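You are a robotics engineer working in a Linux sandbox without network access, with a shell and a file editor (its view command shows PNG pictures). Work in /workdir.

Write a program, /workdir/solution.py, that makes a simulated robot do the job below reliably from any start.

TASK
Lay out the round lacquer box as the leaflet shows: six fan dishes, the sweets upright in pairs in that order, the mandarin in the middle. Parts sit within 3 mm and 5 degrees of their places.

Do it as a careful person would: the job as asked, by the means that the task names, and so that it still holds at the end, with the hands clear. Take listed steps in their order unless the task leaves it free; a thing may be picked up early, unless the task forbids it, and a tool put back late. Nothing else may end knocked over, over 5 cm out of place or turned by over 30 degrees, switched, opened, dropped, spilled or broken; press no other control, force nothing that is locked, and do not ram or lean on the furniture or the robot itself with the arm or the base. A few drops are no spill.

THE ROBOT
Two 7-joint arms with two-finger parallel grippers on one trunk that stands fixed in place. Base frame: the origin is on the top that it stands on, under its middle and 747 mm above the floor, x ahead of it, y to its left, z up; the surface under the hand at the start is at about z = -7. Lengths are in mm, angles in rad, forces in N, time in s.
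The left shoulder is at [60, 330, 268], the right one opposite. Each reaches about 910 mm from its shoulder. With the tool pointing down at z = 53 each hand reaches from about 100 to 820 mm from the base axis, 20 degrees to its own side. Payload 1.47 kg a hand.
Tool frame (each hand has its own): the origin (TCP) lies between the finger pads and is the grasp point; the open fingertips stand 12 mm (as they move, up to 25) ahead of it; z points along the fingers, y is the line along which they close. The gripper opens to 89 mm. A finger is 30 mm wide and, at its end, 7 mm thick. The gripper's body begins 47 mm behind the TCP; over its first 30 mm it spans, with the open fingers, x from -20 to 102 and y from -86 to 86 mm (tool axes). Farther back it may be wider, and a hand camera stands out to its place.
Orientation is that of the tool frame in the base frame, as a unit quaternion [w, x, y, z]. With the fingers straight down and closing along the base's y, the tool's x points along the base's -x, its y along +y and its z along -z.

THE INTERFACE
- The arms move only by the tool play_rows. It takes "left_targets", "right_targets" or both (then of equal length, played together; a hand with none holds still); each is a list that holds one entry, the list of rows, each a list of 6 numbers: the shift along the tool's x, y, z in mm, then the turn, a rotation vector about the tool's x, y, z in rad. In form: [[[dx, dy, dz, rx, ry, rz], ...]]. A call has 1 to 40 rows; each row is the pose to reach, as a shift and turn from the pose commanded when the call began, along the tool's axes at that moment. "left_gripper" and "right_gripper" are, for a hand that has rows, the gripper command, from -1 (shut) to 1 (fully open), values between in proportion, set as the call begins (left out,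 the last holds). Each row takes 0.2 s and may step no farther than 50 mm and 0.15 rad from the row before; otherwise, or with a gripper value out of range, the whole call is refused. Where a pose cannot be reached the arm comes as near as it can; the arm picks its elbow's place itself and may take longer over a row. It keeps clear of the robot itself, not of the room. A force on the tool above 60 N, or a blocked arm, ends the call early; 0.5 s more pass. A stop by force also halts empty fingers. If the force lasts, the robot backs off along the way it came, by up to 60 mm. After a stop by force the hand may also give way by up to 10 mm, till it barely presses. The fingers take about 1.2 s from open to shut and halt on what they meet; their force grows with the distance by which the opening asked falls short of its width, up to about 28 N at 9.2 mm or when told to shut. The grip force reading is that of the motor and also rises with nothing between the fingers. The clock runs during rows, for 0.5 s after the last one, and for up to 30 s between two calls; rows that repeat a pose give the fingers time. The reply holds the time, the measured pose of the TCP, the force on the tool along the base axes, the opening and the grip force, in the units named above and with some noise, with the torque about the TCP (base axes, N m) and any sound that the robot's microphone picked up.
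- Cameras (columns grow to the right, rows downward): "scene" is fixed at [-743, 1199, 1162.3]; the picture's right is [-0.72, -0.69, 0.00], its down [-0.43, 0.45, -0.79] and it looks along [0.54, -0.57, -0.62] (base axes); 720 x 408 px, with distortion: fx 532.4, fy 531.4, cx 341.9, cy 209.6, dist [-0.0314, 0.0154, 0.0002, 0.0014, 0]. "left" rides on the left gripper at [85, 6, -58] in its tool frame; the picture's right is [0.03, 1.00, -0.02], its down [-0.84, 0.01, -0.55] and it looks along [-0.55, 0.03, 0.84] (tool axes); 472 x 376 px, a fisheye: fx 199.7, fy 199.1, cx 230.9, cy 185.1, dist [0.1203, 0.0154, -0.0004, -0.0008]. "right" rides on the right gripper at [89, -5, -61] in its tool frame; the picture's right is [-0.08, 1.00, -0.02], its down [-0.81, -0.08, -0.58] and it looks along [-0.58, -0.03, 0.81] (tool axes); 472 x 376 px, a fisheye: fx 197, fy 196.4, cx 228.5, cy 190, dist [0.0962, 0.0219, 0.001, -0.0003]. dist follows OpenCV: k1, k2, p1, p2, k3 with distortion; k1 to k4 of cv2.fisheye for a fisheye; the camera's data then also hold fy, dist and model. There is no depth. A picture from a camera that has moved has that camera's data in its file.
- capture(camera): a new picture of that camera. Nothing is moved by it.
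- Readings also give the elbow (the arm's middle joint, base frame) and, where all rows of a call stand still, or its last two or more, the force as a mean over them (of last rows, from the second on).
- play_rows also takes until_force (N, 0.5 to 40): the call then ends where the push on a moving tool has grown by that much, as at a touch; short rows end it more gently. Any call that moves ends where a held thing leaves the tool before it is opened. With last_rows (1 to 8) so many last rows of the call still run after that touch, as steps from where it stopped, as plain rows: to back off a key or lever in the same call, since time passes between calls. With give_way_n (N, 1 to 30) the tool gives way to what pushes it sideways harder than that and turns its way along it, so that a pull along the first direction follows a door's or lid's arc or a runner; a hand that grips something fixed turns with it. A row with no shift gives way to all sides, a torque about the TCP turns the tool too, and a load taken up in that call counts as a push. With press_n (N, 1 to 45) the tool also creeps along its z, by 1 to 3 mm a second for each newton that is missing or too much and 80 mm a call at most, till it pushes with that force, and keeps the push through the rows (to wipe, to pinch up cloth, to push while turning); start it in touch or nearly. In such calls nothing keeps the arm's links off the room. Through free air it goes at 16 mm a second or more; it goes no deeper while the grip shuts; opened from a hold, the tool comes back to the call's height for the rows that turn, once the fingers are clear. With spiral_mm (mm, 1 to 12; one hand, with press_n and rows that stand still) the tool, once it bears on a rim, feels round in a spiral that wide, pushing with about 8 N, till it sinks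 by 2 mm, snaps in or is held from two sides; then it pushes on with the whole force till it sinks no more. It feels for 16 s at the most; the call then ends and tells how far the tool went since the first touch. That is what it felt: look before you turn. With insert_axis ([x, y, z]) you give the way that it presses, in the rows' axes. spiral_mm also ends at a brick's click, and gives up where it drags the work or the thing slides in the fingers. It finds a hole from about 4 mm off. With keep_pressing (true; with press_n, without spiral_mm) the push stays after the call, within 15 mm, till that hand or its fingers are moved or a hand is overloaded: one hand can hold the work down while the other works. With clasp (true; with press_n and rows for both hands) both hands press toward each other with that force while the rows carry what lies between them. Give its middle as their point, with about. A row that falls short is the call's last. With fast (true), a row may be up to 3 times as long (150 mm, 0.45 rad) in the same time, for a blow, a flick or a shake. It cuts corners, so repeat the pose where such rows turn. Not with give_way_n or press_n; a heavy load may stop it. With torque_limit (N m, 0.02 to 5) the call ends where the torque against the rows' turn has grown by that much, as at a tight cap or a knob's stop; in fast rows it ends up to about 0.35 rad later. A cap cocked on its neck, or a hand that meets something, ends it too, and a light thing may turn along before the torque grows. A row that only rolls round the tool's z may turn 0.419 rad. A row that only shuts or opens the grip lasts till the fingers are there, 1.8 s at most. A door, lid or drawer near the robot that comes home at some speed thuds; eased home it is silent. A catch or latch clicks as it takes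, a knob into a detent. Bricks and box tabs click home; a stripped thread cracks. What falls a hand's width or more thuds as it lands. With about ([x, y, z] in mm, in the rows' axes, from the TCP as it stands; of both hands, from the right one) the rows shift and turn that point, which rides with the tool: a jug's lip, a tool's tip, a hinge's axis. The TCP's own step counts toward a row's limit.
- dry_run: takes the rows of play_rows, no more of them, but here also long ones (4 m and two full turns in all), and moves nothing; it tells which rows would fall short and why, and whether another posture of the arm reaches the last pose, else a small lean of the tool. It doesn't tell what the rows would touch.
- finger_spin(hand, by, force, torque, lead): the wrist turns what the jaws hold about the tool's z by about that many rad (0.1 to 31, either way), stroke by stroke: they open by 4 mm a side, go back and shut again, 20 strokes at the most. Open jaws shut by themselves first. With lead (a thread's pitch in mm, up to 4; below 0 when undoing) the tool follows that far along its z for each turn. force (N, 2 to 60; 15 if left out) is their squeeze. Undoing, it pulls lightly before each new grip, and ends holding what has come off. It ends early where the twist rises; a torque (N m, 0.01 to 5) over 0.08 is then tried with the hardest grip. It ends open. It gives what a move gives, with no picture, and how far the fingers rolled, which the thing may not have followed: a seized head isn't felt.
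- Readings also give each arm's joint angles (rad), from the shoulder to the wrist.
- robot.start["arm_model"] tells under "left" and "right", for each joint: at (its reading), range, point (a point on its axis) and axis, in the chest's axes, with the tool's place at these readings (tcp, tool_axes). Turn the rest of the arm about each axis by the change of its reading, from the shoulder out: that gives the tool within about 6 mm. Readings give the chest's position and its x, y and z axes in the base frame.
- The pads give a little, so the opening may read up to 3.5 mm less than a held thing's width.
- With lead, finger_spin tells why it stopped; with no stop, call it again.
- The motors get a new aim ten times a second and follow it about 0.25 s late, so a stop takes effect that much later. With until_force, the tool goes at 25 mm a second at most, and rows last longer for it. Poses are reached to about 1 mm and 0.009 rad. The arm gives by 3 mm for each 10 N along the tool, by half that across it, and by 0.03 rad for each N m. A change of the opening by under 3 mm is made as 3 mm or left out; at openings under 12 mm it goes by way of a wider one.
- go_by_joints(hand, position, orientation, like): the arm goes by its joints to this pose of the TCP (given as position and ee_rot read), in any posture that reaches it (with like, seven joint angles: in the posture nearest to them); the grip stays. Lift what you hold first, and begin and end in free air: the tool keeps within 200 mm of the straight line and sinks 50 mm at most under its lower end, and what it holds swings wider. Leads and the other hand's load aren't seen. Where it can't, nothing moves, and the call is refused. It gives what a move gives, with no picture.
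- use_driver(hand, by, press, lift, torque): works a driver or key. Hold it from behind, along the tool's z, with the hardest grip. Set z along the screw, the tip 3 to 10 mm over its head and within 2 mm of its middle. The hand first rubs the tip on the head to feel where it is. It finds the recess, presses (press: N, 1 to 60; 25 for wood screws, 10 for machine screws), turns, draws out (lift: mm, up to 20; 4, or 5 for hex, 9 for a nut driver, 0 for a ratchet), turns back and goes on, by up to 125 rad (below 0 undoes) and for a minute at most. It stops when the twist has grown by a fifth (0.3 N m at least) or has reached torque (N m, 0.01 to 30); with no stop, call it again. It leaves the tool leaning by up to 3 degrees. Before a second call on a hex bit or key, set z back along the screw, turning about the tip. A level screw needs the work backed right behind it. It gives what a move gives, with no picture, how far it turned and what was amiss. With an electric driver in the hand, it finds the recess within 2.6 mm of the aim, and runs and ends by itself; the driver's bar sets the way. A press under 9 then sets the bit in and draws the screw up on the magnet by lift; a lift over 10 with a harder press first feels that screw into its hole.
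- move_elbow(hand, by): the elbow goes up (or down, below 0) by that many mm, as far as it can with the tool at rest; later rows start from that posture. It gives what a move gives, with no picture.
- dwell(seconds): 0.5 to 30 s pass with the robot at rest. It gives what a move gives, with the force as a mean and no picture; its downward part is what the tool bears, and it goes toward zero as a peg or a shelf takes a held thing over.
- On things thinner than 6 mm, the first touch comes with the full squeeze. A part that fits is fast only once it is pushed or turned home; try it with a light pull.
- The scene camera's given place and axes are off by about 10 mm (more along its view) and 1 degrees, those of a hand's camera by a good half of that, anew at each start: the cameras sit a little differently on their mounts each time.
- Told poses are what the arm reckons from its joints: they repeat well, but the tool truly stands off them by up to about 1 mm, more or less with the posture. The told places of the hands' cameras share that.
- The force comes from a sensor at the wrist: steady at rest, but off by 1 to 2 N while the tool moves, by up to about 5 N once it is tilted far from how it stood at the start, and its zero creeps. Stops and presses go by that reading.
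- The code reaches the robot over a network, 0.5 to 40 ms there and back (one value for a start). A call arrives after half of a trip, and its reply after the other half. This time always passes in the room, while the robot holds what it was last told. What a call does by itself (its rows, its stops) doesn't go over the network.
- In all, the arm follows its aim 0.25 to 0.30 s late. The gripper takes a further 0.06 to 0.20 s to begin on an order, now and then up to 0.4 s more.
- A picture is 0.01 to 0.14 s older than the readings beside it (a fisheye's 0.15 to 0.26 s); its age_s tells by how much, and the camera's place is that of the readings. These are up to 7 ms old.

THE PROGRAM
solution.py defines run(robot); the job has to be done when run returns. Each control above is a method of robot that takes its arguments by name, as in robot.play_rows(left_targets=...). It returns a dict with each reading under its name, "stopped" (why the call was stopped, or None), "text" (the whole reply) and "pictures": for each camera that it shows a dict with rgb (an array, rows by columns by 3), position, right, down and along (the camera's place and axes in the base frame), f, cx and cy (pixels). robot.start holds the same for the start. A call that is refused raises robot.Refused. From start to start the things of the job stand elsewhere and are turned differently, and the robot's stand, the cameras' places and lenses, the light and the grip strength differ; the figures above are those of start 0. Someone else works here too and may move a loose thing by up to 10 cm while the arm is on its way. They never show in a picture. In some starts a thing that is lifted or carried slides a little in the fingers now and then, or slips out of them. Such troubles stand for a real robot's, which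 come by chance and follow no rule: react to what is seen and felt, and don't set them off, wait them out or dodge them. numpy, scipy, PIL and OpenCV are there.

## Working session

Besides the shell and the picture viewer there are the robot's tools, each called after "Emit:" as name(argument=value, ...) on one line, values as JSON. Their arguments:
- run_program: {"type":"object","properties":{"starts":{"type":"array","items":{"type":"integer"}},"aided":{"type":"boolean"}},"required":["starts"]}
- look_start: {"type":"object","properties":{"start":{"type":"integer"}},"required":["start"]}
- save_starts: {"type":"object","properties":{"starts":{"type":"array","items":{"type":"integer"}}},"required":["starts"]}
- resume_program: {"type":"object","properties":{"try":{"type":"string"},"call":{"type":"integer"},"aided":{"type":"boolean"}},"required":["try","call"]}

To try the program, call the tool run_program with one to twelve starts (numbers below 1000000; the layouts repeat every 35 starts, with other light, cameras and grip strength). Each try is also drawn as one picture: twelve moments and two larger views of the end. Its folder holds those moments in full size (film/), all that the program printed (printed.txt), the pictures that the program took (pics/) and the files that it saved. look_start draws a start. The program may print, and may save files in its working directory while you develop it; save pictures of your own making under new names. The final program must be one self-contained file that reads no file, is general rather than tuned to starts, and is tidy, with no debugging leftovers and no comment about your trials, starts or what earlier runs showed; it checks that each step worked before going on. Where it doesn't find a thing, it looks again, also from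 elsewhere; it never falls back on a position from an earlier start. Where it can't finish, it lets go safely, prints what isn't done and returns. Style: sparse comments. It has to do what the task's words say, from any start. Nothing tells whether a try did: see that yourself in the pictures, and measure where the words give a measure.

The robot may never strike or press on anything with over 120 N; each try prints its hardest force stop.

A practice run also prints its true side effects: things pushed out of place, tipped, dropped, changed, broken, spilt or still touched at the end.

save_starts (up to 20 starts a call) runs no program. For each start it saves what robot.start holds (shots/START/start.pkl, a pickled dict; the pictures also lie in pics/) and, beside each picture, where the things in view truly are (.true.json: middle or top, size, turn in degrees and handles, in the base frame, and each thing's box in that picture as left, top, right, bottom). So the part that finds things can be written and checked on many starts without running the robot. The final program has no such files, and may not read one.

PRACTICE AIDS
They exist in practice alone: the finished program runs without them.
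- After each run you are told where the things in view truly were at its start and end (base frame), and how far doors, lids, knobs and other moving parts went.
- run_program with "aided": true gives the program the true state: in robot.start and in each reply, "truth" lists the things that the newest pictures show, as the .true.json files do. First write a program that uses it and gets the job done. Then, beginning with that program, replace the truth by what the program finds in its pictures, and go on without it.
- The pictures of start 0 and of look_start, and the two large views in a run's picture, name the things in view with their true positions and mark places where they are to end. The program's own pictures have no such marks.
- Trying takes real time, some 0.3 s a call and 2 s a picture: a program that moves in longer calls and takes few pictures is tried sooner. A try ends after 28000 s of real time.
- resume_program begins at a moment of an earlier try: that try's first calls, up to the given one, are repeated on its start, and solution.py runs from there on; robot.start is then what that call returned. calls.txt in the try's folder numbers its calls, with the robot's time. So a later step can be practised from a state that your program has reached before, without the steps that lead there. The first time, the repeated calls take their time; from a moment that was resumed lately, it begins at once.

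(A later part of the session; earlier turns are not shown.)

```bash
cd /workdir && cat src/f_scene.py
```

```text
class Scene:
    """What is known of the table: the box, the parts of the set, and the room around them."""

    def __init__(self):
        self.box = self.first_yaw = self.room = self.tray = None
        self.white = np.array([-0.15, 0.2])
        self.things = []

    def placed(self, key):
        return next((thing for thing in self.things if thing.place == key), None)

    def loose(self, kind):
        return [thing for thing in self.things if thing.kind == kind and thing.place is None]

    def dishes_in_box(self):
        return [thing for thing in self.things if thing.kind == "dish" and thing.place is not None]

    def unseen(self, kinds):
        """One entry for each part of these kinds whose whereabouts are not known."""
        known = [thing.kind for thing in self.things]
        return [kind for kind in kinds for _ in range(len(PLACES[kind]) - known.count(kind))]

    def parts(self, near, without=None, reach=190):
        return [thing for thing in self.things if thing is not without and span(thing.at - near) < reach]

    def bodies(self, near, without=None, reach=190):
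        return [body for body in (self.box, self.tray) if body] + self.parts(near, without, reach)

    def tray_gap(self, points):
        return self.tray.level_gap(points) if self.tray else np.full(points.shape[:-1], 999.0)

    def set_gap(self, points, without=None):
        """Level distance from the box and the parts."""
        gap = span(points - self.box.at) - BOX_RADIUS * self.box.scale
        for thing in self.things:
            if thing is not without:
                gap = np.minimum(gap, thing.distance(points * [1, 1, 0] + (thing.at[2] + 2) * UP))
        return gap

    def covered(self, points, margin=0.0):
        return np.min([self.set_gap(points), self.tray_gap(points), stand_gap(points * [1, 1, 0])], 0) < margin

    def floor(self, at):
        """The height at which a round thing stands at this place."""
        height = TRAY_FLOOR if self.tray_gap(at) < 0 else 0.0
        if span(at - self.box.at) < BOX_RADIUS * self.box.scale:
            height = BOX_FLOOR + DISH_FLOOR * (span(at - self.box.at) > DISH_INNER * self.box.scale)
        return height * self.box.scale

    def target(self, key):
        """A part in its place. A sweet's place lies halfway between what the box and its dish say."""
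        target = self.box.place(key)
        dish = self.placed(key[:1]) if len(key) == 2 else None
        if dish:
            cell = self.box.place(key[:1])
            by_dish = dish.at + turned(target.at - cell.at, dish.yaw - cell.yaw)
            target.at[:2] = (target.at + by_dish)[:2] / 2
        return target

    def move_box(self, box):
        for thing in self.things:
            if span(thing.at - self.box.at) < BOX_RADIUS * box.scale:
                thing.at = box.at + turned(thing.at - self.box.at, box.yaw - self.box.yaw)
                thing.yaw += box.yaw - self.box.yaw
        self.box = box

    def track_box(self, views, held=()):
        """Fit the box anew; False if it is not about where it was."""
        dishes = [dish for dish in self.dishes_in_box() if dish.place not in [thing.place for thing in held]]
        lines, past = box_lines(self.box, dishes), self.parts(self.box.at) + list(held)
        box, share = fit_box(views, self.box, lines, past)
        if share < 0.85:
            box, share = best_fit([(box, share + 0.02)] + seek_box(views, self.box, lines, (-6, -3, 0, 3, 6), past))
        if share > 0.6:
            self.move_box(box)
        return share > 0.6

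    def locate_box(self, views):
        """Fit the box, also if it has been moved; its cells keep their numbers."""
        lines, fits = box_lines(self.box, self.dishes_in_box()), []
        for at in box_spots(views, self.box, lines):
            fits += seek_box(views, replace(self.box, at=at), lines, range(-24, 25, 4))
        box, share = best_fit(fits)
        if share > 0.5:
            self.move_box(box)
        return self.track_box(views)

    def track(self, views, thing):
        """Fit a part anew; False if it is not about where it was."""
        past = self.bodies(thing.at, thing, 130)
        if thing.kind == "dish":
            fitted, share = fit_dish(views, thing, past, (3, 2) if thing.place else (8, 5, 3, 2.5))
            found = share > 0.65
        else:
            fitted, share = fit_round(views, thing, past)
            found = share > 0.58 and contrast(views, fitted) > 0.085 and colour_misfit(views, fitted, self.white) < 6
        if found:
            thing.at, thing.yaw = fitted.at, fitted.yaw
        return found

    def detect(self, views, kind, around, reach):
        """Forget the loose parts like `kind` around a place, and find them there afresh."""
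        kinds, scale = SWEETS if kind in SWEETS else (kind,), self.box.scale
        self.things = [thing for thing in self.things
                       if thing.place is not None or thing.kind not in kinds or span(thing.at - around) > reach]
        kept = [thing.at for thing in self.things if kind == "dish" or thing.kind != "dish"]

        def wanted(points):
            apart = np.min([span(points - at) for at in kept] + [stand_gap(points + 20 * UP) + 15], 0)
            return (span(points - around) < reach + 10) & (apart > 22) & (self.room.gap(points + 140 * UP) > 0)

        missing = self.unseen(kinds)
        if not missing:
            return
        if kind == "dish":
            found = find_dishes(views, scale, self.covered, wanted)[:len(missing)]
        else:
            spots = find_rounds(views, missing, scale, around, reach + 40, self.floor, wanted)
            if len(missing) > 6 and len(spots) > 6:
                self.white = np.median([colours_of(views, fits[0])[1, :2] for fits in spots[:10]], 0)
            found = name_rounds(views, spots, self.white)
        for thing in found:
            self.things.append(thing)
            thing.place = next((key for key in PLACES[thing.kind] if span(self.target(key).at - thing.at) < 8), None)
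```

```bash
cd /workdir && cat src/g_plan.py
```

```text
TILTS, BACK_TILTS = (0.0, 0.2, 0.35, 0.5, 0.65, 0.85), (-0.3, -0.45)
HOVER, CARRY = 60.0, 47.0
COST_LIMIT, CRAMP_LIMIT = 14.0, 3.0


@dataclass(frozen=True, eq=False)
class Grasp:
    """How a part sits in the hand: its foot from the TCP and its yaw, both against the tool's yaw."""
    tilt: float
    offset: np.ndarray
    turn: float
    width: float
    tight: float
    loose: float
    cost: float

    def poses(self, hand, at, yaws):
        return hand.poses(at - turned(self.offset, yaws), yaws, self.tilt)

    def held(self, thing, tcp, yaw):
        return replace(thing, at=tcp + turned(self.offset, yaw), yaw=yaw + self.turn)


@dataclass(eq=False)
class Move:
    cost: float
    hand: Hand
    thing: Thing
    grasp: Grasp
    opening: float
    pick: np.ndarray
    target: Thing
    put: np.ndarray
    is_push: bool = False

    def end_near(self, pose):
        return min(self.pick, self.put, key=lambda end: span(end - pose))


def tilt_cost(tilt):
    return 2 * tilt + 10 * excess(tilt - 0.6)


def round_grasps(thing, firmer=0.0):
    """Sweets are held near one end of the pads, which keeps the fingers off the side wall of their dish."""
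    shape, scale = thing.shape, thing.scale
    width = shape.width * scale
    tight, loose = width - shape.squeeze - firmer, width + (8 if shape is MANDARIN else 1.1)
    for tilt in TILTS:
        for along in (0,) if shape is MANDARIN and tilt < 0.3 else (-9,) if tilt else (-8, 8):
            edge, rib = np.array([[along, 0, 0], [-RIB_HALF, 0, -RIB_START]] + tip_ahead(tight) * UP) @ tool_axes(0, tilt).T
            height = shape.grip_height * scale
            if shape is not MANDARIN:
                height = min(height, (DISH_HEIGHT - DISH_FLOOR) * scale - rib[2] + edge[2])
            yield Grasp(tilt, edge - height * UP, 0.0, width, tight, loose, tilt_cost(tilt))


def push_grasps(sweet):
    """A sweet against one pad. A ball is pushed above its dish's rim, a cookie with the rib just over it."""
    scale, is_ball = sweet.scale, sweet.shape is BALL
    width = scale * (BALL_AT_RIM if is_ball else sweet.shape.width)
    lowest = [-PLATE_HALF, 0, 0] if is_ball else [-RIB_HALF, 0, -RIB_START]
    for tilt, opening, side in product(TILTS, (width + 8, 70 * scale, FULLY_OPEN), (-1, 1)):
        for along in (-11.5,) if tilt else (-8, 0, 8):
            points = [[along, side * (opening - width) / 2, 0], lowest] + tip_ahead(opening) * UP
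            middle, low = points @ tool_axes(0, tilt).T
            offset = np.r_[middle[:2], low[2] - 0.5 - (DISH_HEIGHT - DISH_FLOOR) * scale]
            yield Grasp(tilt, offset, -side * np.pi / 2, opening, opening, opening, tilt_cost(tilt) + abs(along) / 30)


def dish_grasps(dish, to_box):
    """Across the dish, or else by one wall; on the way to the box, only by what will stand above it."""
    scale, deep = dish.scale, 9.0 if to_box else 13.0
    holds = [([-1.1, 0, DISH_HEIGHT], 0.0, 60.7, deep, 0.0)]
    holds += [(RIM_POINTS[k], bearing(RIM_NORMALS[k]), 5.0, depth, 3.5 if to_box else 2.0)
              for k, depth in ((7, deep), (15, deep), (23, deep), (54, 12.0), (73, 12.0))]
    for (point, closing, width, depth, cost), tilt in product(holds, TILTS if to_box else TILTS + BACK_TILTS):
        slope, way = max(np.tan(abs(tilt)), 1e-6), np.copysign(1, tilt)
        to_middle = (scale * depth * slope - min(30 * np.cos(tilt), scale * depth / slope)) / 2
        on_rim = tool_axes(0, tilt) @ [-way * PLATE_HALF, 0, tip_ahead(scale * width - 2)] + [way * to_middle, 0, scale * depth]
        for turn in (np.pi / 2 - closing, -np.pi / 2 - closing):
            yield Grasp(tilt, on_rim - scale * turned(point, turn), turn, scale * width, scale * width - 10,
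                        scale * width + 7, cost + 3 * abs(tilt) + 15 * excess(slope - depth / 30))


def shortfall(gaps, wanted, leeway):
    return (excess(wanted - gaps.min(-1)) / leeway) ** 2


def stretch(hand, at):
    """How far a place is outside the ring in which a hand can take any roll."""
    return excess(np.abs(span(at - hand.base) - 440) - 190) / 15


def finger_points(opening):
    return np.concatenate(gripper_parts(opening)[:2])


class Planner:
    """Chooses hand, grasp, place and route by one cost: strain on the arm and nearness to anything."""

    def __init__(self, scene, hands):
        self.scene, self.hands = scene, hands
        self.failed, self.left_behind = [], []

    def risk(self, hand, poses, opening, bodies=()):
        bulk = hand.carried(poses, hand_bulk(opening))
        return (hand.strain(poses) + shortfall(stand_gap(bulk, hand.side), 16, 6) + shortfall(bulk[..., 2], 25, 4)
                + shortfall(nearest_gap(bodies, bulk, 10.0), 10, 3) + shortfall(self.scene.room.gap(bulk), 20, 9))

    def finger_risk(self, hand, poses, opening, bodies, wanted, leeway):
        fingers = hand.carried(poses, finger_points(opening))
        gaps = np.minimum(nearest_gap(bodies, fingers, wanted), stand_gap(fingers))
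        return shortfall(gaps, wanted, leeway) + shortfall(gaps, 0, 0.25) + shortfall(span(fingers - hand.base), 88, 4)

    @staticmethod
    def misgiving(hand, poses, failed, breadth=1.0):
        """A cost for poses like those that have already failed."""
        return sum(weight * np.exp(-(((poses - pose) / [20, 20, 60, 0.3, 0.1] / breadth) ** 2).sum(-1))
                   for other, pose, weight in failed if other is hand)

    def route(self, hand, start, goal, opening, level, load=None, without=None):
        """Waypoints to a goal, at least as high as `level`, turning where there is room to."""
        a, b = hand.to_polar(start), hand.to_polar(goal)
        routes = []
        for lift in (0, 35, 80, 160, 230):
            up, over = (at_height(end, max(end[2], min(level + lift, HIGH))) for end in (a, b))
            routes.append([up, up, over, over])
            for share in (0.0, 0.5, 1.0):
                radius, azimuth = a[:2] + share * (b[:2] - a[:2])
                for via in (np.clip(radius, 280, 560), 260, 380, 500):
                    routes.append([up, np.r_[via, azimuth, up[2:]], np.r_[via, azimuth, over[2:]], over])
        routes = hand.from_polar(np.array([[a, *route, b] for route in routes]))
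        points = finger_points(opening)[::8] if load is None else load
        bodies = self.scene.bodies(start[:3], without, 2000)
        lengths = hand.effort(routes[:, :-1], routes[:, 1:]).sum(1) / 20
        lengths += excess(routes[:, 1, 2] - level) / (300 if load is None else 80)

        def risk(poses):
            low = hand.carried(poses, points)
            gaps = np.minimum(nearest_gap(bodies, low, 5.0), stand_gap(low, hand.side) - 5)
            return self.risk(hand, poses, opening) + shortfall(gaps, 5, 1.5) + shortfall(self.scene.room.gap(low), 10, 6)

        at_ends = risk(np.array([start, goal]))
        best, choice = np.inf, 0
        for index in np.argsort(lengths, kind="stable"):
            if lengths[index] < best:
                poses = hand.between(routes[index, :-1], routes[index, 1:], np.linspace(0, 1, 13)[1:]).reshape(-1, 5)
                excused = [cost * (span(poses - end) < 25) for cost, end in zip(at_ends, (start, goal))]
                cost = lengths[index] + excess(risk(poses) - np.maximum(*excused)).max()
                best, choice = min((best, choice), (cost, index))
        return list(routes[choice, 1:])

    def carry_route(self, hand, thing, grasp, start, put):
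        level = CARRY * thing.scale - grasp.offset[2]
        outline = RIM_POINTS[::3] * [1, 1, 0] if thing.kind == "dish" else thing.shape.radius * CIRCLE[::6]
        load = (grasp.offset + thing.scale * turned(outline, grasp.turn)) @ tool_axes(0, grasp.tilt)
        start = at_height(start, max(level, start[2]))
        return [start] + self.route(hand, start, at_height(put, level), grasp.width, level, load, thing)

    def stands(self, hand, ideal):
        """Poses beside some ideal ones from which to take a picture, and their costs."""
        shifts = np.concatenate([np.zeros((1, 3))] + [reach * CIRCLE[::9] for reach in (35, 80, 140, 210)])
        poses = ideal[:, None] + np.pad(shifts, ((0, 0), (0, 2)))
        costs = self.risk(hand, poses, FULLY_OPEN) + stretch(hand, poses[..., :3]) / 4 + span(shifts) / 60
        costs += shortfall(self.scene.room.gap(hand.carried(poses, lattice([-15, 15], [-50, 0, 50], [20]).reshape(-1, 3))), 10, 6)
        return poses.reshape(-1, 5), costs.ravel()

    def viewpoints(self, hand, at, height, turn):
        """Poses from which the hand's camera looks down on a place, past the fingers, and their costs."""
        yaws = turn + np.linspace(0, 2 * np.pi, 12, endpoint=False)
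        ideal = hand.poses(at * [1, 1, 0] + height * UP - tool_axes(yaws, 0.3) @ hand.mount[0], yaws, 0.3)
        poses, costs = self.stands(hand, ideal)
        sights = normalised(at - hand.carried(poses, hand.mount[0][None])[:, 0])
        low_in_picture = (sights * (hand.frame(poses) @ hand.mount[1][:, 1])).sum(1)
        return poses, costs + (excess(low_in_picture + 0.1) / 0.06) ** 2

    def picks(self, hand, thing, grasp, yaws):
        """The poses at which a part can be taken, with the best opening for each and its cost."""
        poses, bodies = grasp.poses(hand, thing.at, yaws), self.scene.bodies(thing.at, thing)
        openings = grasp.width + np.array([14, 8, 3])
        costs = np.array([self.finger_risk(hand, poses, opening, bodies, wanted, 1.2) + cost
                          for opening, wanted, cost in zip(openings, (3.0, 2.5, 0.5), (0, 0.4, 4))])
        cost = costs.min(0) + self.risk(hand, poses, openings[0], bodies) + self.misgiving(hand, poses, self.failed)
        return poses, openings[costs.argmin(0)], cost

    def puts(self, hand, thing, grasp, target):
        """The poses at which a part can be let go, and their costs."""
        bodies = self.scene.bodies(target.at, thing)
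        if target.place and thing.kind != "dish":
            flips = [0, np.pi] if grasp.tilt else [np.pi * (grasp.offset[0] < 0)]
            flip, askew, inward, aside = lattice(flips, np.radians(np.arange(-16, 17, 4)), np.arange(0.5, 3.1, 0.5),
                                                 [0.4, 1.2]).reshape(-1, 4).T
            to_wall = target.yaw + target.place[1] * np.pi / 2
            at = target.at - inward[:, None] * unit(target.yaw) - aside[:, None] * unit(to_wall)
            poses = grasp.poses(hand, at, to_wall + askew + flip)
            rib = tool_axes(0, grasp.tilt)[2] @ [-RIB_HALF, 0, tip_ahead(grasp.tight) - RIB_START]
            poses = at_height(poses, target.at[2] + (DISH_HEIGHT - DISH_FLOOR) * thing.scale - rib)
            cost = (self.finger_risk(hand, raised(poses, 2.5), grasp.tight, bodies, 2.5, 1.0) + 0.1 * inward ** 2
                    + self.finger_risk(hand, raised(poses, 1.5), grasp.loose, bodies, 1.0, 1.0) + 0.3 * aside ** 2)
        else:
            yaws = np.array([target.yaw - grasp.turn]) if target.place else np.radians(np.arange(0, 360, 30))
            poses = grasp.poses(hand, target.at, yaws)
            cost = self.finger_risk(hand, poses, grasp.loose, bodies, 1.0, 0.8)
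        return poses, cost + self.risk(hand, poses, grasp.loose, bodies) + self.misgiving(hand, poses, self.failed)

    def push_poses(self, hand, sweet, grasp, target, yaws):
        """Where pushes begin and end, and how far from its target each leaves the sweet."""
        ways = unit(yaws + grasp.turn)
        ends = sweet.at + excess(ways @ (target.at - sweet.at))[..., None] * ways
        return grasp.poses(hand, sweet.at - (2.0 if sweet.shape is BALL else 1.0) * ways, yaws), grasp.poses(hand, ends, yaws), span(ends - target.at)

    def pushes(self, sweet, target):
        """Ways to push a sweet that is in its dish nearer to its place."""
        moves, bodies, error = [], self.scene.bodies(sweet.at, sweet, 150), target.at - sweet.at
        for hand, grasp in product(self.hands, push_grasps(sweet)):
            yaws = bearing(error) - grasp.turn + np.radians(np.arange(-56, 57, 7))
            starts, ends, rests = self.push_poses(hand, sweet, grasp, target, yaws)
            useful = (rests < span(error) - 0.4) & (hand.strain(starts) < COST_LIMIT)
            if useful.any():
                starts, ends = starts[useful], ends[useful]
                costs = (grasp.cost + 5 * rests[useful] / span(error) + self.risk(hand, starts, grasp.loose, bodies)
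                         + self.misgiving(hand, starts, self.failed) + hand.effort(hand.pose, starts) / 40)
                for poses, leeway in ((starts, 0.8), (ends, 1.2)):
                    costs += self.finger_risk(hand, raised(poses, 1.5), grasp.loose, bodies, 2.0, leeway)
                moves += [Move(cost, hand, sweet, grasp, grasp.loose, start, target, end, True)
                          for cost, start, end in zip(costs, starts, ends) if cost < COST_LIMIT]
        return moves

    def cramp(self, at):
        """How awkward a place is for both hands."""
        nearest = min(span(at - hand.base) for hand in self.hands)
        return min(stretch(hand, at) for hand in self.hands) + excess(200 - nearest) / 10

    def handy_turn(self, keys):
        """The turn of the box that brings the first of these places to hand, and the next ones if it can."""
        box = self.scene.box

        def cost(turn):
            cramps = np.array([self.cramp(replace(box, yaw=box.yaw + turn).place(key).at) for key in keys])
            later = np.minimum(cramps, CRAMP_LIMIT) @ 0.7 ** np.arange(len(keys))
            return 2 * cramps[0] + later + 0.4 * (abs(turn) + abs(wrapped(box.yaw + turn - self.scene.first_yaw)))

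        return min(np.radians([k for k in range(-120, 121, 15) if abs(k) > 15]), key=cost)

    def arc(self, hand, dish, grasp, turn):
        """The poses by which a dish takes the box round with it."""
        box, turns = self.scene.box, np.linspace(0, turn, int(abs(turn) / 0.3) + 2)
        way = grasp.poses(hand, box.at + turned(dish.at - box.at, turns), dish.yaw + turns - grasp.turn)
        way[:, 3] = np.unwrap(way[:, 3])
        return way

    def box_turns(self, turn):
        """Ways to turn the box where it stands, with a dish for a handle, by preference an empty one."""
        scene, moves = self.scene, []
        for hand, dish in product(self.hands, scene.dishes_in_box()):
            for grasp in (grasp for grasp in dish_grasps(dish, True) if grasp.width > 20):
                way = self.arc(hand, dish, grasp, turn)
                _, (opening,), (cost,) = self.picks(hand, dish, grasp, np.array([dish.yaw - grasp.turn]))
                cost += (self.risk(hand, way, opening) + self.misgiving(hand, way, self.failed))[1:].max()
                cost += grasp.cost + len(scene.parts(dish.at, dish, 35))
                moves.append(Move(cost, hand, dish, grasp, opening, way[0], replace(dish, yaw=dish.yaw + turn), way[-1], True))
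        return [move for move in moves if move.cost < COST_LIMIT]

    def spare_places(self, thing, targets):
        """Free spots, on the table or for a sweet on the tray, from where some hand can go on to the box."""
        scene, spots = self.scene, level_grid(0, step=12).reshape(-1, 3)
        room = {"dish": 75, "mandarin": 50}.get(thing.kind, 30)
        if thing.kind in SWEETS:
            gaps = np.where(scene.tray_gap(spots) < -30, scene.set_gap(spots, thing), 0)
        else:
            gaps = np.min([scene.set_gap(spots, thing), scene.tray_gap(spots), stand_gap(spots), scene.room.gap(spots)], 0)

        onward = np.min([stretch(hand, spots) + min(stretch(hand, target.at) for target in targets)
                         for hand in self.hands], 0)
        costs = onward + excess(room - gaps) + span(spots - thing.at) / 200 + 99 * (span(spots - thing.at) < 25)
        places = []
        while len(places) < 5 and gaps[costs.argmin()] > room - 6:
            spot = spots[costs.argmin()]
            places.append(replace(thing, at=spot + scene.floor(spot) * UP, place=None))
            costs[span(spots - spot) < 50] = np.inf
        return places

    def moves(self, things, targets):
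        """Ways to bring one of the parts to one of the targets."""
        moves = []
        for hand, thing in product(self.hands, things):
            is_dish = thing.kind == "dish"
            firmer = 1.2 * min(2, sum(span(thing.at - at) < 5 for at in self.left_behind))
            for grasp in dish_grasps(thing, targets[0].place) if is_dish else round_grasps(thing, firmer):
                yaws = np.array([thing.yaw - grasp.turn]) if is_dish else np.radians(np.arange(0, 360, 7.5))
                yaws = yaws[hand.strain(grasp.poses(hand, thing.at, yaws)) < COST_LIMIT]
                if not len(yaws) or grasp.cost > COST_LIMIT:
                    continue
                picks, openings, pick_costs = self.picks(hand, thing, grasp, yaws)
                pick_costs += grasp.cost + hand.effort(hand.pose, picks) / 150 + span(thing.at - hand.base) / 1500
                for target in targets if pick_costs.min() < COST_LIMIT else []:
                    puts, put_costs = self.puts(hand, thing, grasp, target)
                    costs = pick_costs[:, None] + put_costs + hand.effort(picks[:, None], puts) / 80
                    moves += [Move(costs[k].min(), hand, thing, grasp, openings[k], picks[k], target, puts[costs[k].argmin()])
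                              for k in np.argsort(costs.min(1))[:8]]
        return [move for move in moves if move.cost < COST_LIMIT]

    def plan(self, things, targets):
        """Moves to a target and, where these are all awkward, to a handier spot first."""
        moves = self.moves(things, targets)
        for thing in things if min((move.cost for move in moves), default=np.inf) > 5 else []:
            for spare in self.spare_places(thing, targets):
                onward = [move.cost for move in self.moves([spare], targets)]
                if onward:
                    moves += [replace(move, cost=move.cost + min(onward) + 1) for move in self.moves([thing], [spare])]
        return moves

    def approach(self, hand, goal):
        return self.route(hand, hand.pose, goal, hand.opening, min(goal[2], 90)) if self.scene.room else [goal]

    def whole_way(self, move):
        carry = [] if move.is_push else self.carry_route(move.hand, move.thing, move.grasp, move.pick, move.put)
        return self.approach(move.hand, raised(move.pick, HOVER)) + [move.pick] + carry + [move.put]
```

```bash
cd /workdir && cat src/h_job.py; cat dev/rec.py; cat mk; cat tmp/ed.py
```

```text
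class Job:
    def __init__(self, robot):
        self.robot = robot
        self.troubles = Trouble, robot.Refused
        self.hands = [Hand(robot, "right"), Hand(robot, "left")]
        self.scene = Scene()
        self.planner = Planner(self.scene, self.hands)
        self.hand = self.hands[0]
        self.holding = None
        self.hints, self.box_lost = {}, False

    def use(self, hand):
        """Only one hand works at a time; the other waits out of the way."""
        if hand is not self.hand:
            self.go(self.hand.rest)
        self.hand = hand
        if hand.contorted:
            self.straighten()

    def straighten(self):
        self.go(self.hand.overhead(-0.5, 360))
        with suppress(self.robot.Refused):
            self.hand.straighten()

    def go(self, goal):
        self.hand.follow(self.planner.approach(self.hand, goal))

    def open_to(self, opening):
        """The jaws do not move by less than 3 mm, so small changes go by way of a wider opening."""
        change = opening - self.hand.opening
        if 0.8 < change < 3 and opening < FULLY_OPEN:
            self.hand.settle_at(opening + 5)
        if not -1.5 < change < 0.8:
            self.hand.open_to(opening)

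    # Looking

    def look_from(self, poses, costs, opening=FULLY_OPEN):
        """A picture from the cheapest of these poses that the hand reaches."""
        hand, refused = self.hand, []
        for _ in range(10):
            pose = poses[np.argmin(costs + self.planner.misgiving(hand, poses, refused, 3.0))]
            if hand.out_of_reach(self.planner.approach(hand, pose) + [raised(pose, 15)]) is None:
                self.go(pose)
                self.open_to(opening)
                return hand.look()
            refused.append((hand, pose, 4.0))
        raise Trouble("no viewpoint is in reach")

    def inspect(self, at, height, turn=0.0):
        """Two pictures from over a place, with the wrist rolled in between."""
        options = {hand: self.planner.viewpoints(hand, at, height, turn) for hand in self.hands}
        self.use(min(options, key=lambda hand: np.sort(options[hand][1])[:6].mean() + 0.5 * (hand is not self.hand)))
        poses, costs = options[self.hand]
        return [self.look_from(poses, costs + weight * np.abs(np.abs(poses[:, 3] - self.hand.pose[3]) - apart))
                for apart, weight in ((0.0, 0.1), (2.0, 2.0))]

    def survey(self, turn):
        """Pictures of the whole table from high up."""
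        views = []
        for hand in self.hands:
            self.use(hand)
            self.go(hand.rest)
            self.open_to(FULLY_OPEN)
            for outward, radius in ((0.1 + turn, 400), (-0.85 + turn, 400), (-1.1 + turn, 240), (1.1, 400)):
                hand.follow([hand.overhead(outward, radius)])
                views.append(hand.look())
        return views

    def calibrate(self, hand):
        """Find how the hand's camera sits by looking at the box all round, and the table's height by touch."""
        self.use(hand)
        box = self.scene.box
        views = [self.look_from(*self.planner.stands(hand, np.array([[*box.at[:2], *stand]])))
                 for stand in ((180, 2.8, 0.25), (100, 0.8, 0), (100, 2.3, 0), (100, 3.9, 0), (100, 5.5, 0), (170, 4.6, 0.3))]
        for scale in (1.0, 1.06, 0.94):
            at = find_box(views, scale)
            error, box, _ = fit_mount(views, np.zeros(6), Box(box.at if at is None else at, -np.pi / 2, scale), 6, (18, 12, 8, 4))
            box, _ = best_fit(seek_box(views, box, box_lines(box), range(-28, 29, 4)))
            error, box, share = fit_mount(views, error, box, 6, (3, 2))
            if share > 0.7:
                break
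        else:
            raise Trouble("the box could not be measured")
        hand.table = self.feel_table(box)
        hand.mount_error, box, _ = fit_mount(views, error, replace(box, at=box.at * [1, 1, 0]), 0.02, (3, 2, 2))
        self.scene.box = replace(box, yaw=wrapped(box.yaw + np.pi / 2, SIXTH) - np.pi / 2)

    def feel_table(self, box):
        """The table's height in the base frame, from a light touch on the floor of the box."""
        hand, opening = self.hand, 16.0
        reach = BOX_FLOOR * box.scale + tip_ahead(opening)
        places = [box.place(key) for key in PLACES["mandarin"] + PLACES["dish"]]
        poses = np.array([[*place.at + tip_ahead(opening) * UP, np.pi, 0] for place in places])
        for touch in poses[np.argsort(self.planner.risk(hand, poses, opening) + (np.arange(7) > 0))]:
            if hand.out_of_reach(self.planner.approach(hand, raised(touch, 70)) + [raised(touch, -6)]) is None:
                break
        else:
            return self.hands[0].table
        self.go(raised(touch, 70))
        self.open_to(opening)
        hand.follow([raised(touch, 26)])
        if hand.lower(raised(touch, 4), 3.0) < 2:
            hand.lower(raised(touch, -6), 0.6)
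        table = hand.position[2] - reach
        hand.follow([raised(touch, 70)])
        if abs(table - hand.table - box.at[2]) > 4.5:
            raise Trouble("the box was not felt where it was seen")
        return table

    def prepare(self, attempt):
        scene, views = self.scene, self.survey(0.07 * attempt)
        at = find_box(views)
        if at is None:
            raise Trouble("the box was not found")
        scene.box, scene.tray, scene.things = Box(at, -np.pi / 2, 1.0), None, []
        for hand in self.hands:
            hand.wood = wood_chroma([view for view in views if view.hand is hand], scene.box)
        scene.tray = find_tray(views, scene.box)
        scene.room = Room(views, scene.covered)
        self.hands.sort(key=lambda hand: span(at - hand.base))
        for hand in self.hands:
            self.calibrate(hand)
        scene.first_yaw = scene.box.yaw
        for view in views:
            view.correct(view.hand.mount_error)
        self.map_table(views if span(scene.box.at - at) < 15 else self.survey(0.0))

    def find_box(self, turn=0.0):
        views = self.inspect(self.scene.box.at, 210, turn)
        if not self.scene.locate_box(views):
            raise Trouble("the box was lost from sight")
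        self.box_lost = False
        return views

    def map_table(self, views, turn=0.0):
        """Find the tray, all loose parts and the room around them."""
        scene = self.scene
        scene.tray = find_tray(views, scene.box) or scene.tray
        if scene.tray is None:
            raise Trouble("the tray was not found")
        for kind in ("dish", "mandarin"):
            scene.detect(views, kind, scene.box.at, 650)
        scene.room = Room(views, scene.covered)
        scene.detect(self.inspect(scene.tray.at, 240, turn), SWEETS[0], scene.tray.at, 170)

    def search(self, kind, attempt):
        """Look for a part where it may have got to, then over the whole table."""
        scene, unseen = self.scene, self.scene.unseen([kind])
        for at in self.hints.pop(kind, []):
            scene.detect(self.inspect(at, 220 + 5 * (attempt % 5), attempt), kind, at, 150)
            if len(scene.unseen([kind])) < len(unseen):
                return
        self.find_box(attempt)
        views = self.survey(0.07 * (attempt % 4))
        self.map_table(views, attempt)
        if len(scene.unseen([kind])) >= len(unseen):
            scene.detect(views, kind, scene.box.at, 800)

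    def lose(self, thing, *places):
        self.scene.things.remove(thing)
        self.hints[thing.kind] = places

    def follow_box(self, views, held=()):
        if not self.scene.track_box(views, held):
            self.box_lost = True
            raise Trouble("the box is not where it was")

    def measure(self, thing, near, opening):
        """Measure a part and its neighbours from straight above, with the hand near a pose. False if it is gone."""
        scene, hand, views = self.scene, self.hand, []
        poses, costs = self.planner.viewpoints(hand, thing.at, 175, hand.yaw(near))
        for wish in (hand.effort(poses, near) / 8, 2 * np.abs(np.abs(poses[:, 3] - near[3]) - 1.6)):
            views.append(self.look_from(poses, costs + wish, opening))
            if span(thing.at - scene.box.at) < BOX_RADIUS:
                self.follow_box(views)
            for other in sorted(scene.parts(thing.at, thing, 65), key=lambda other: other.kind != "dish"):
                scene.track(views, other)
            if scene.track(views, thing):
                return True
        return False

    # Moving things

    def choose(self, moves):
        """The cheapest of the moves that the arm can make."""
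        planner, refused = self.planner, []
        for _ in range(min(len(moves), 16)):
            move = min(moves, key=lambda m: m.cost + np.sum(planner.misgiving(m.hand, np.array([m.pick, m.put]), refused)))
            moves.remove(move)
            self.use(move.hand)
            short = move.hand.out_of_reach(planner.whole_way(move))
            if short is None:
                planner.failed += refused
                return move
            refused.append((move.hand, move.end_near(short), 4.0))
        planner.failed = planner.failed + refused if refused else []
        self.straighten()
        raise Trouble("no grasp is in reach")

    def close_in(self, thing, near, opening):
        if not self.measure(thing, near, opening):
            self.lose(thing, thing.at)
            raise Trouble(f"the {thing.kind} is not where it was")

    def reach_down(self, move, pose, opening):
        """Bring the fingers down beside a part."""
        self.go(raised(pose, 35))
        self.open_to(opening)
        if self.hand.lower(pose, 2.0) > 2.5:
            self.lose(move.thing, move.thing.at)
            raise Trouble(f"the fingers met something beside the {move.thing.kind}")

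    def take(self, move):
        """Look at the part and grip it. False if the move has to be planned anew."""
        hand, thing, grasp, was = move.hand, move.thing, move.grasp, replace(move.thing)
        self.close_in(thing, move.pick, move.opening)
        yaw = hand.yaw(move.pick) + thing.yaw - was.yaw
        (pick,), (opening,), (cost,) = self.planner.picks(hand, thing, grasp, np.array([yaw]))
        if span(thing.at - was.at) > 8 or abs(pick[3] - move.pick[3]) > 0.2 or cost > move.cost + 2:
            return False
        self.reach_down(move, pick, opening)
        hand.settle_at(grasp.tight)
        astray = turned(pick[:3] + hand.table * UP - hand.position, -yaw) * [1, 0, 1]
        self.holding = replace(move, pick=pick, grasp=replace(grasp, offset=grasp.offset + astray))
        if not -7 < hand.opening - grasp.width < 3 or thing.kind == "dish" and not hand.clamps:
            raise Trouble(f"the {thing.kind} is not squarely in the fingers")
        return True

    def carry(self, move):
        """Bring the part over its target. Returns the move as it now has to end."""
        planner, hand, thing, grasp, target = self.planner, move.hand, move.thing, move.grasp, move.target
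        hand.follow(planner.carry_route(hand, thing, grasp, hand.pose, move.put), 30.0)
        if target.place is not None:
            self.follow_box([hand.look()], [grasp.held(thing, hand.pose[:3], hand.yaw(hand.pose))])
            target = self.scene.target(target.place)
        puts, costs = planner.puts(hand, thing, grasp, target)
        put = puts[np.argmin(costs + 10 * (puts[:, 3] - move.put[3]) ** 2)]
        hand.follow([at_height(put, hand.pose[2])], 15.0)
        return replace(move, target=target, put=put)

    def seat(self, move, asides, slack):
        """Lower a part till it bears, trying a little aside where it or a finger catches on an edge."""
        hand = self.hand
        above = hand.lower(raised(move.put, 16), 3.0) + 16
        for aside in [[0, 0]] + asides if above < 24 else []:
            goal = move.put + np.r_[turned(np.r_[aside, 0], move.target.yaw), 0, 0]
            if any(aside):
                hand.follow([raised(hand.pose, 3), raised(goal, above + 3)], 5.0)
            above = hand.lower(raised(goal, -2), 1.2) - 2
            if move.thing.kind == "dish" and not hand.clamps:
                raise Trouble("the dish has slipped out")
            if above < slack:
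                return
        raise Trouble(f"the {move.thing.kind} does not go into its place")

    def release_in_dish(self, grasp, scale):
        """Open far enough to free a sweet, but not so far that the dish hangs on the backs of the fingers."""
        hand, room = self.hand, (DISH_OUTER - DISH_INNER - 2 * DISH_WALL) * scale - 2 * PLATE_THICK - 1.1
        hand.move(at_height(hand.pose, hand.position[2] - hand.table + 1.3), 2.0)
        for _ in range(3):
            hand.settle_at(grasp.loose)
            if grasp.width < hand.opening < room:
                return
            hand.settle_at(min(grasp.tight, hand.opening - 3))
        hand.settle_at(grasp.loose)

    def set_down(self, move):
        hand, thing, grasp, place = move.hand, move.thing, move.grasp, move.target.place
        if not place:
            self.seat(move, [], 10)
        elif thing.kind == "dish":
            self.seat(move, [[0, 1.3], [0, -1.3], [1.2, 0], [-1.2, 0]], 3.5)
        else:
            self.seat(move, [[-0.9, -0.9 * place[1]], [0.9, -0.9 * place[1]]], 4.5)
        if place and thing.kind != "dish":
            self.release_in_dish(grasp, thing.scale)
        else:
            hand.settle_at(grasp.loose + 1)
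        self.holding, left = None, grasp.held(thing, hand.pose[:3], hand.yaw(hand.pose))
        thing.at, thing.yaw, thing.place = np.r_[left.at[:2], move.target.at[2]], left.yaw, place
        self.withdraw()

    def withdraw(self):
        hand, pose = self.hand, self.hand.pose
        hand.move(raised(pose, 14), 4.0)
        hand.follow([raised(pose, HOVER)])

    def transfer(self, move):
        thing = move.thing
        if self.take(move):
            origin = thing.at
            self.set_down(self.carry(self.holding))
            if not self.measure(thing, self.hand.pose, self.hand.opening):
                self.planner.left_behind.append(origin)
                self.lose(thing, origin, thing.at)
                raise Trouble(f"the {thing.kind} has not arrived")

    def push(self, move):
        hand, sweet, was = move.hand, move.thing, move.thing.at
        self.close_in(sweet, move.pick, move.opening)
        target = self.scene.target(sweet.place)
        start, end, rest = self.planner.push_poses(hand, sweet, move.grasp, target, hand.yaw(move.pick))
        if span(sweet.at - was) < 3 and rest < self.miss(sweet.place) - 0.2:
            self.reach_down(move, start, move.opening)
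            if hand.move(end, 1.2):
                hand.move(end, 1.2)
            hand.move(raised(hand.between(end, start, 1.5 / span(end - start))[0], 12), 4.0)
            hand.follow([raised(end, HOVER)])
            sweet.at = move.grasp.held(sweet, end[:3], hand.yaw(end)).at
            self.close_in(sweet, move.pick, move.opening)
< truncated lines 314-315 >
...ve):
        """Turn the box on the spot by one of its dishes, and ease that dish back to the middle of its play."""
        scene, hand, dish, turn = self.scene, move.hand, move.thing, move.target.yaw - move.thing.yaw
        if not self.take(move):
            return
        grasp, self.holding, self.box_lost = self.holding.grasp, None, True
        try:
            for pose in self.planner.arc(hand, dish, grasp, turn)[1:]:
                stopped = hand.move(pose, 15.0)
                scene.move_box(replace(scene.box, yaw=scene.box.yaw + wrapped(hand.yaw(hand.pose) + grasp.turn - dish.yaw)))
                if stopped or not hand.clamps:
                    raise Trouble("the box does not turn with its dish")
            self.follow_box([hand.look()], [dish])
            hand.move(at_height(grasp.poses(hand, dish.at, dish.yaw - grasp.turn), hand.pose[2]), 2.0)
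        finally:
            hand.settle_at(grasp.loose + 1)
        self.withdraw()

    def miss(self, key):
        """How far the part at a place is off, in mm; a dish's turn counts 3 mm to 5 degrees."""
        thing, target = self.scene.placed(key), self.scene.target(key)
        turn = np.degrees(abs(wrapped(thing.yaw - target.yaw))) if thing.kind == "dish" else 0
        return max(span(thing.at - target.at), 0.6 * turn)

    def let_go(self):
        """Put whatever may be held back where it came from, or else down, and draw the hand up."""
        hand, move, self.holding = self.hand, self.holding, None
        if move:
            self.lose(move.thing, move.thing.at, hand.pose[:3])
            if hand.clamps or move.thing.kind != "dish":
                with suppress(*self.troubles):
                    if span(hand.pose - move.pick) > 3:
                        hand.follow(self.planner.carry_route(hand, move.thing, move.grasp, hand.pose, move.pick), 30.0)
                hand.lower(at_height(hand.pose, move.pick[2]), 1.5)
            hand.settle_at(max(move.grasp.loose, hand.opening + 3))
        above = hand.to_polar(at_height(hand.pose, max(hand.pose[2], 90)))
        for outward in (0, 15, 40, 80, -40):
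            if not hand.move(hand.from_polar(above + [outward, 0, 0, 0, 0]), 15.0):
                break

    def wrong(self, kind, slack):
        """The places that need work. Each correction of a part makes the next one less worth while."""
        tolerance = max(slack, 2.2 if kind == "dish" else 1.6 if kind == "mandarin" else 1.2)
        return [key for key in PLACES[kind] if not self.scene.placed(key)
                or self.miss(key) > tolerance + 0.35 * self.scene.placed(key).corrections]

    def needed_turn(self, kind, keys):
        """Places right beside an arm's column are turned away from it; the box goes back before the mandarin."""
        scene, planner = self.scene, self.planner
        if scene.placed(()):
            return 0.0
        if kind == "mandarin":
            back = np.clip(wrapped(scene.first_yaw - scene.box.yaw), -2.1, 2.1)
            return back if abs(back) > 0.2 else 0.0
        if planner.cramp(scene.target(keys[0]).at) < CRAMP_LIMIT:
            return 0.0
        return planner.handy_turn(keys[:1] + [key for key in sum(PLACES.values(), []) if not scene.placed(key)])

    def step(self, kind, keys, attempt):
        """One move towards having parts of this kind at these places."""
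        scene, planner = self.scene, self.planner
        if self.box_lost:
            self.find_box(attempt)
        askew = next((scene.placed(key) for key in keys if scene.placed(key)), None)
        if kind in self.hints or not askew and not scene.loose(kind):
            return self.search(kind, attempt)
        keys = [askew.place] if askew else [key for key in keys if planner.cramp(scene.target(key).at) < CRAMP_LIMIT] or keys
        turn = self.needed_turn(kind, keys)
        turns = turn and (planner.box_turns(turn) or planner.box_turns(turn / 2))
        if turns:
            moves = turns
        elif askew:
            askew.corrections += 1
            moves = planner.pushes(askew, scene.target(askew.place)) if kind in SWEETS else []
            if not moves and kind in SWEETS and self.miss(askew.place) < 2.7:
                return self.measure(askew, self.hand.pose, self.hand.opening)
            moves = moves or planner.plan([askew], [scene.target(askew.place)])
        else:
            moves = planner.plan(scene.loose(kind), [scene.target(key) for key in keys])
        move = self.choose(list(moves))
        try:
            return self.turn_box(move) if turns else self.push(move) if move.is_push else self.transfer(move)
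        except self.troubles:
            planner.failed.append((move.hand, move.end_near(move.hand.pose), 3.0))
            raise

    def succeeds(self, action, *arguments):
        try:
            action(*arguments)
            return True
        except self.troubles as trouble:
            print(f"Trying again: {trouble}")
            self.let_go()
            return False

    def fill(self, kind, slack=0.0):
        """Work until all places of this kind hold their part."""
        for attempt in range(14 + 3 * len(PLACES[kind])):
            if self.wrong(kind, slack):
                self.succeeds(self.step, kind, self.wrong(kind, slack), attempt)
        if not all(map(self.scene.placed, PLACES[kind])):
            raise Trouble(f"a {kind} could not be placed")

    def review(self):
        """Look over the whole box, then closely at each part that seems to be off."""
        scene, views = self.scene, self.find_box()
        placed = sorted((thing for thing in scene.things if thing.place is not None), key=lambda thing: len(thing.place))
        for thing in [thing for thing in placed if not scene.track(views, thing) or self.miss(thing.place) > 2]:
            thing.corrections = 0
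            self.succeeds(self.close_in, thing, self.hand.pose, FULLY_OPEN)

    def lay_out(self):
        for hand in self.hands:
            hand.follow([at_height(hand.pose, HIGH), hand.rest])
        if not any(self.succeeds(self.prepare, attempt) for attempt in range(5)):
            raise Trouble("the set was not found")
        for kind in PLACES:
            self.fill(kind)
        self.succeeds(self.review)
        for kind in PLACES:
            self.fill(kind, slack=2.5)


def run(robot):
    job = Job(robot)
    try:
        job.lay_out()
    except job.troubles as trouble:
        print(f"Giving up: {trouble}")
    with suppress(*job.troubles):
        job.let_go()
        job.go(job.hand.rest)
    for kind, keys in PLACES.items():
        wrong = [key for key in keys if not job.scene.placed(key) or job.miss(key) > 3]
        if wrong:
            print(f"Not done: {kind}, {len(wrong)} of {len(keys)} not in place")


# ---- development recorder (not part of the final program) ----
import pickle as _pickle, traceback as _tb, time as _time
np.set_printoptions(precision=1, suppress=True, linewidth=200)
_NOTES = []
class _Rec:
    def __init__(s, robot):
        s._r = robot; s.start = robot.start; s.Refused = robot.Refused; s.log = [('start', {}, robot.start)]; s.pics = 0; s.real = 0
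    def __getattr__(s, name):
        f = getattr(s._r, name)
        def call(**k):
            t = _time.time()
            try: r = f(**k)
            except s._r.Refused as e:
                s.log.append((name, k, {'refused': str(e)})); raise
            s.real += _time.time() - t
            s.pics += len(r.get('pictures', {})); s.log.append((name, k, r)); return r
        return call
def _note(*a): _NOTES.append(f'{len(_REC.log)-1}/p{_REC.pics} ' + ' '.join(f'{x:.2f}' if isinstance(x, float) else str(x) for x in a))
def _true(kind, at, hand, now=False):
    T = next((r['truth'] for n, k, r in _REC.log[::-1] if (now or n == 'capture') and r.get('truth')), [])
    T = [t for t in T if kind.split()[0] in t['name'] and 'centre' in t]
    if not T: return None
    t = min(T, key=lambda t: span(np.array(t['centre']) - at)); p = np.r_[t['centre'][:2], t['foot_top_z'][0] - hand.table]; y = np.radians(t['yaw'])
    if kind == 'dish': y += np.pi / 2; p = p + 2.85 * t['size'][0] / 106.4 * unit(y)
    return p, y, t['tilt']
def _err(th, hand):
    kind = getattr(th, 'kind', 'lacquer'); t = _true(kind, th.at, hand)
    if t is None or kind != 'lacquer' and span(t[0] - th.at) > 25: return ''
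    y = f' {np.degrees(wrapped(th.yaw - t[1], SIXTH if kind == "lacquer" else 2 * np.pi)):.1f}deg' if kind in ('dish', 'lacquer') else ''
    return f'E{th.at - t[0]}{y}' + (f' TILT{t[2]}' if t[2] else '')
def _wrap(owner, name, after):
    f = owner[name] if isinstance(owner, dict) else getattr(owner, name)
    def g(*a, **k):
        r = f(*a, **k); after(r, *a, **k); return r
    owner.__setitem__(name, g) if isinstance(owner, dict) else setattr(owner, name, g)
_S = {}
_wrap(globals(), 'fit_outline', lambda r, *a, **k: _S.update(share=float(r[1])))
_wrap(globals(), 'fit_dish', lambda r, *a, **k: _S.update(col='', fit=r[0]))
_wrap(globals(), 'fit_round', lambda r, *a, **k: _S.update(fit=replace(r[0])))
_wrap(globals(), 'colour_misfit', lambda r, *a, **k: _S.update(col=float(r)))
_wrap(globals(), 'fit_mount', lambda r, v, *a, **k: _note('mount', v[0].hand.name, r[0][:3], np.degrees(r[0][3:]), _err(r[1], v[0].hand), f's{r[1].scale:.4f}', float(r[2]), 'table', float(v[0].hand.table)))
_wrap(Scene, 'track', lambda r, s, v, t: _note(' track', t.kind[:5], bool(r), _S['share'], _S['col'], _S['con'], _err(t, v[0].hand)))
_wrap(Scene, 'track_box', lambda r, s, v, *a: _note(' box', bool(r), _S['share'], _err(s.box, v[0].hand)))
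_wrap(Scene, 'detect', lambda r, s, v, kind, *a: _note('detect', kind, a, 'unseen', ''.join(k[0] for k in s.unseen(PLACES)), [f'{t.kind[0]}{t.belief:.2f}{_err(t, v[0].hand) or t.at}' for t in s.things if t.place is None and (t.kind == kind or kind in SWEETS and t.kind in SWEETS)]))
def _inh(r, s, m):
    h = m.hand; yaw = h.yaw(h.pose); x = m.grasp.held(m.thing, h.position - h.table * UP, yaw); tr = _true(m.thing.kind, x.at, h, True)
    _note(' held', tr and span(tr[0] - x.at) < 20 and (turned(tr[0] - x.at, -yaw), tr[2]))
_wrap(Job, 'carry', _inh)
_wrap(Hand, 'lower', lambda r, h, *a: _note(' lower', float(r), h.force, _REC.log[-1][2]['stopped'] and _REC.log[-1][2]['stopped'][:30]))
_wrap(Hand, 'move', lambda r, h, *a, **k: r and not k and _note(' STOP', r, h.force))
_wrap(Hand, 'out_of_reach', lambda r, h, p: r is not None and _note(' dry', r, _REC.log[-1][2]['text'][:150]))
_wrap(Hand, 'settle_at', lambda r, h, o: _note(' grip', float(o), h.opening, _REC.log[-1][2][h.name + '_finger_force']))
_wrap(Hand, 'straighten', lambda r, h: _note(' straighten', h.joints))
_wrap(Job, 'choose', lambda m, *a: _note(f'TURN {m.target.yaw - m.thing.yaw:.2f}' if m.is_push and m.thing.kind == 'dish' else 'PUSH' if m.is_push else 'PLAN', getattr(m.thing, 'kind', 'BOX')[:5], m.hand.name, float(m.cost), m.pick, getattr(m.target, 'place', ''), m.put, m.grasp.offset, float(m.opening)))
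def _rel(s, t, at=None): g = s.scene.target(t.place); return turned((t.at if at is None else at) - g.at, -g.yaw)[:2]
_wrap(Job, 'measure', lambda r, s, t, *a: t.place is not None and _note(' MISS', t.kind[:5], t.place, bool(r), _rel(s, t), _err(t, s.hand)))
_wrap(globals(), 'contrast', lambda r, *a, **k: _S.update(con=float(r)))
_D = dict(hand=[], track=[], box=[], detect=[], views=[])
def _d(t): return None if t is None else dict(vars(t), cls=type(t).__name__, at=t.at.copy())
def _before(owner, n, fn):
    f = getattr(owner, n)
    def g(*a, **k):
        e = fn(*a, **k); r = f(*a, **k); e and e(r); return r
    setattr(owner, n, g)
def _tr(s, V, t, *a):
    _S.update(col='', con='')
    e = dict(v=[v.k for v in V], was=_d(t), past=[_d(b) for b in s.bodies(t.at, t, 130)], true=_true(t.kind, t.at, V[0].hand), white=s.white, box=_d(s.box), id=id(t)); _D['track'].append(e)
    return lambda r: e.update(now=_d(t), ok=r)
def _bx(s, V, held=()):
    e = dict(v=[v.k for v in V], was=_d(s.box), things=[_d(b) for b in s.parts(s.box.at)], held=[_d(h) for h in held], true=_true('lacquer', s.box.at, V[0].hand)); _D['box'].append(e)
    return lambda r: e.update(now=_d(s.box), ok=r)
_before(Scene, 'track', _tr); _before(Scene, 'track_box', _bx)
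_before(Scene, 'detect', lambda s, V, kind, around, reach: _D['detect'].append(dict(v=[v.k for v in V], kind=kind, around=around, reach=reach, box=_d(s.box), things=[_d(t) for t in s.things], white=s.white, past=[_d(s.tray)])))
def _lk(r, h): r.k = len(_D['views']); _D['views'].append(dict(i=len(_REC.log) - 1, hand=h.name, opening=r.opening))
_wrap(Hand, 'look', _lk)
_JOB = []
_wrap(Job, '__init__', lambda r, s, robot: _JOB.insert(0, s))
def _score():
    J = _JOB[0]; S = J.scene; b = _true('lacquer', S.box.at, J.hand); out = []
    B = b and Box(b[0], S.box.yaw + wrapped(b[1] - S.box.yaw, SIXTH), S.box.scale)
    for kind, keys in PLACES.items():
        out.append(kind[0])
        for key in keys:
            t = B and _true(kind, B.place(key).at, J.hand); e = t and span(t[0] - B.place(key).at)
            out.append((f'{J.miss(key):.1f}' if S.placed(key) else '-') + (f'/{e:.1f}' + (f'T{t[2]}' if t[2] else '') if t and e < 25 else ''))
    return ' '.join(out)
_print = print
def print(*a):
    _note('PRINT', *a); _S['n'] = _S.get('n', 0) + 1
    if _S['n'] < 7 or not a[0].startswith('Trying'): _print(a[0].replace('Trying again: ', '')[-700:])
_run = run
def run(robot):
    global _REC
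    _REC = rec = _Rec(robot); t = _time.time(); _NOTES.clear(); _S.clear(); [v.clear() for v in _D.values()]
    try: _run(rec)
    except Exception:
        print(_tb.format_exc()[-900:])
    finally:
        try: _print(_score())
        except Exception: _print(_tb.format_exc()[-300:])
        _print(f'calls {len(rec.log)} pics {rec.pics} real {_time.time() - t:.0f} s, robot {rec.real:.0f} s')
        if type(robot).__name__ != 'Replay':
            for n, k, r in rec.log[1:]:
                for p in r.get('pictures', {}).values(): p['rgb'] = None
            _D['hands'] = {h.name: {k: getattr(h, k) for k in ('name', 'mount', 'mount_error', 'table', 'wood', 'base', 'side')} for h in _JOB[0].hands}
            _pickle.dump(_D, open('data.pkl', 'wb'))
            _pickle.dump(rec.log, open('log.pkl', 'wb')); open('notes.txt', 'w').write('\n'.join(_NOTES) + '\n')
#!/bin/bash
cd /workdir; if [ "$1" = final ]; then cat src/*.py > solution.py; else cat src/*.py dev/rec.py $1 > solution.py; fi; python -c "import solution" && wc -l solution.py
def sub(f,a,b,n=1):
    f='/workdir/src/'+[x for x in __import__('os').listdir('/workdir/src') if x.startswith(f+'_')][0] if len(f)==1 else f
    s=open(f).read(); assert a in s,(f,a); open(f,'w').write(s.replace(a,b) if n==0 else s.replace(a,b,n))
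def cut(f,a,b,new):
    f='/workdir/src/'+[x for x in __import__('os').listdir('/workdir/src') if x.startswith(f+'_')][0] if len(f)==1 else f
    s=open(f).read(); i=s.index(a); j=s.index(b,i+1) if b else len(s); open(f,'w').write(s[:i]+new+s[j:])
```

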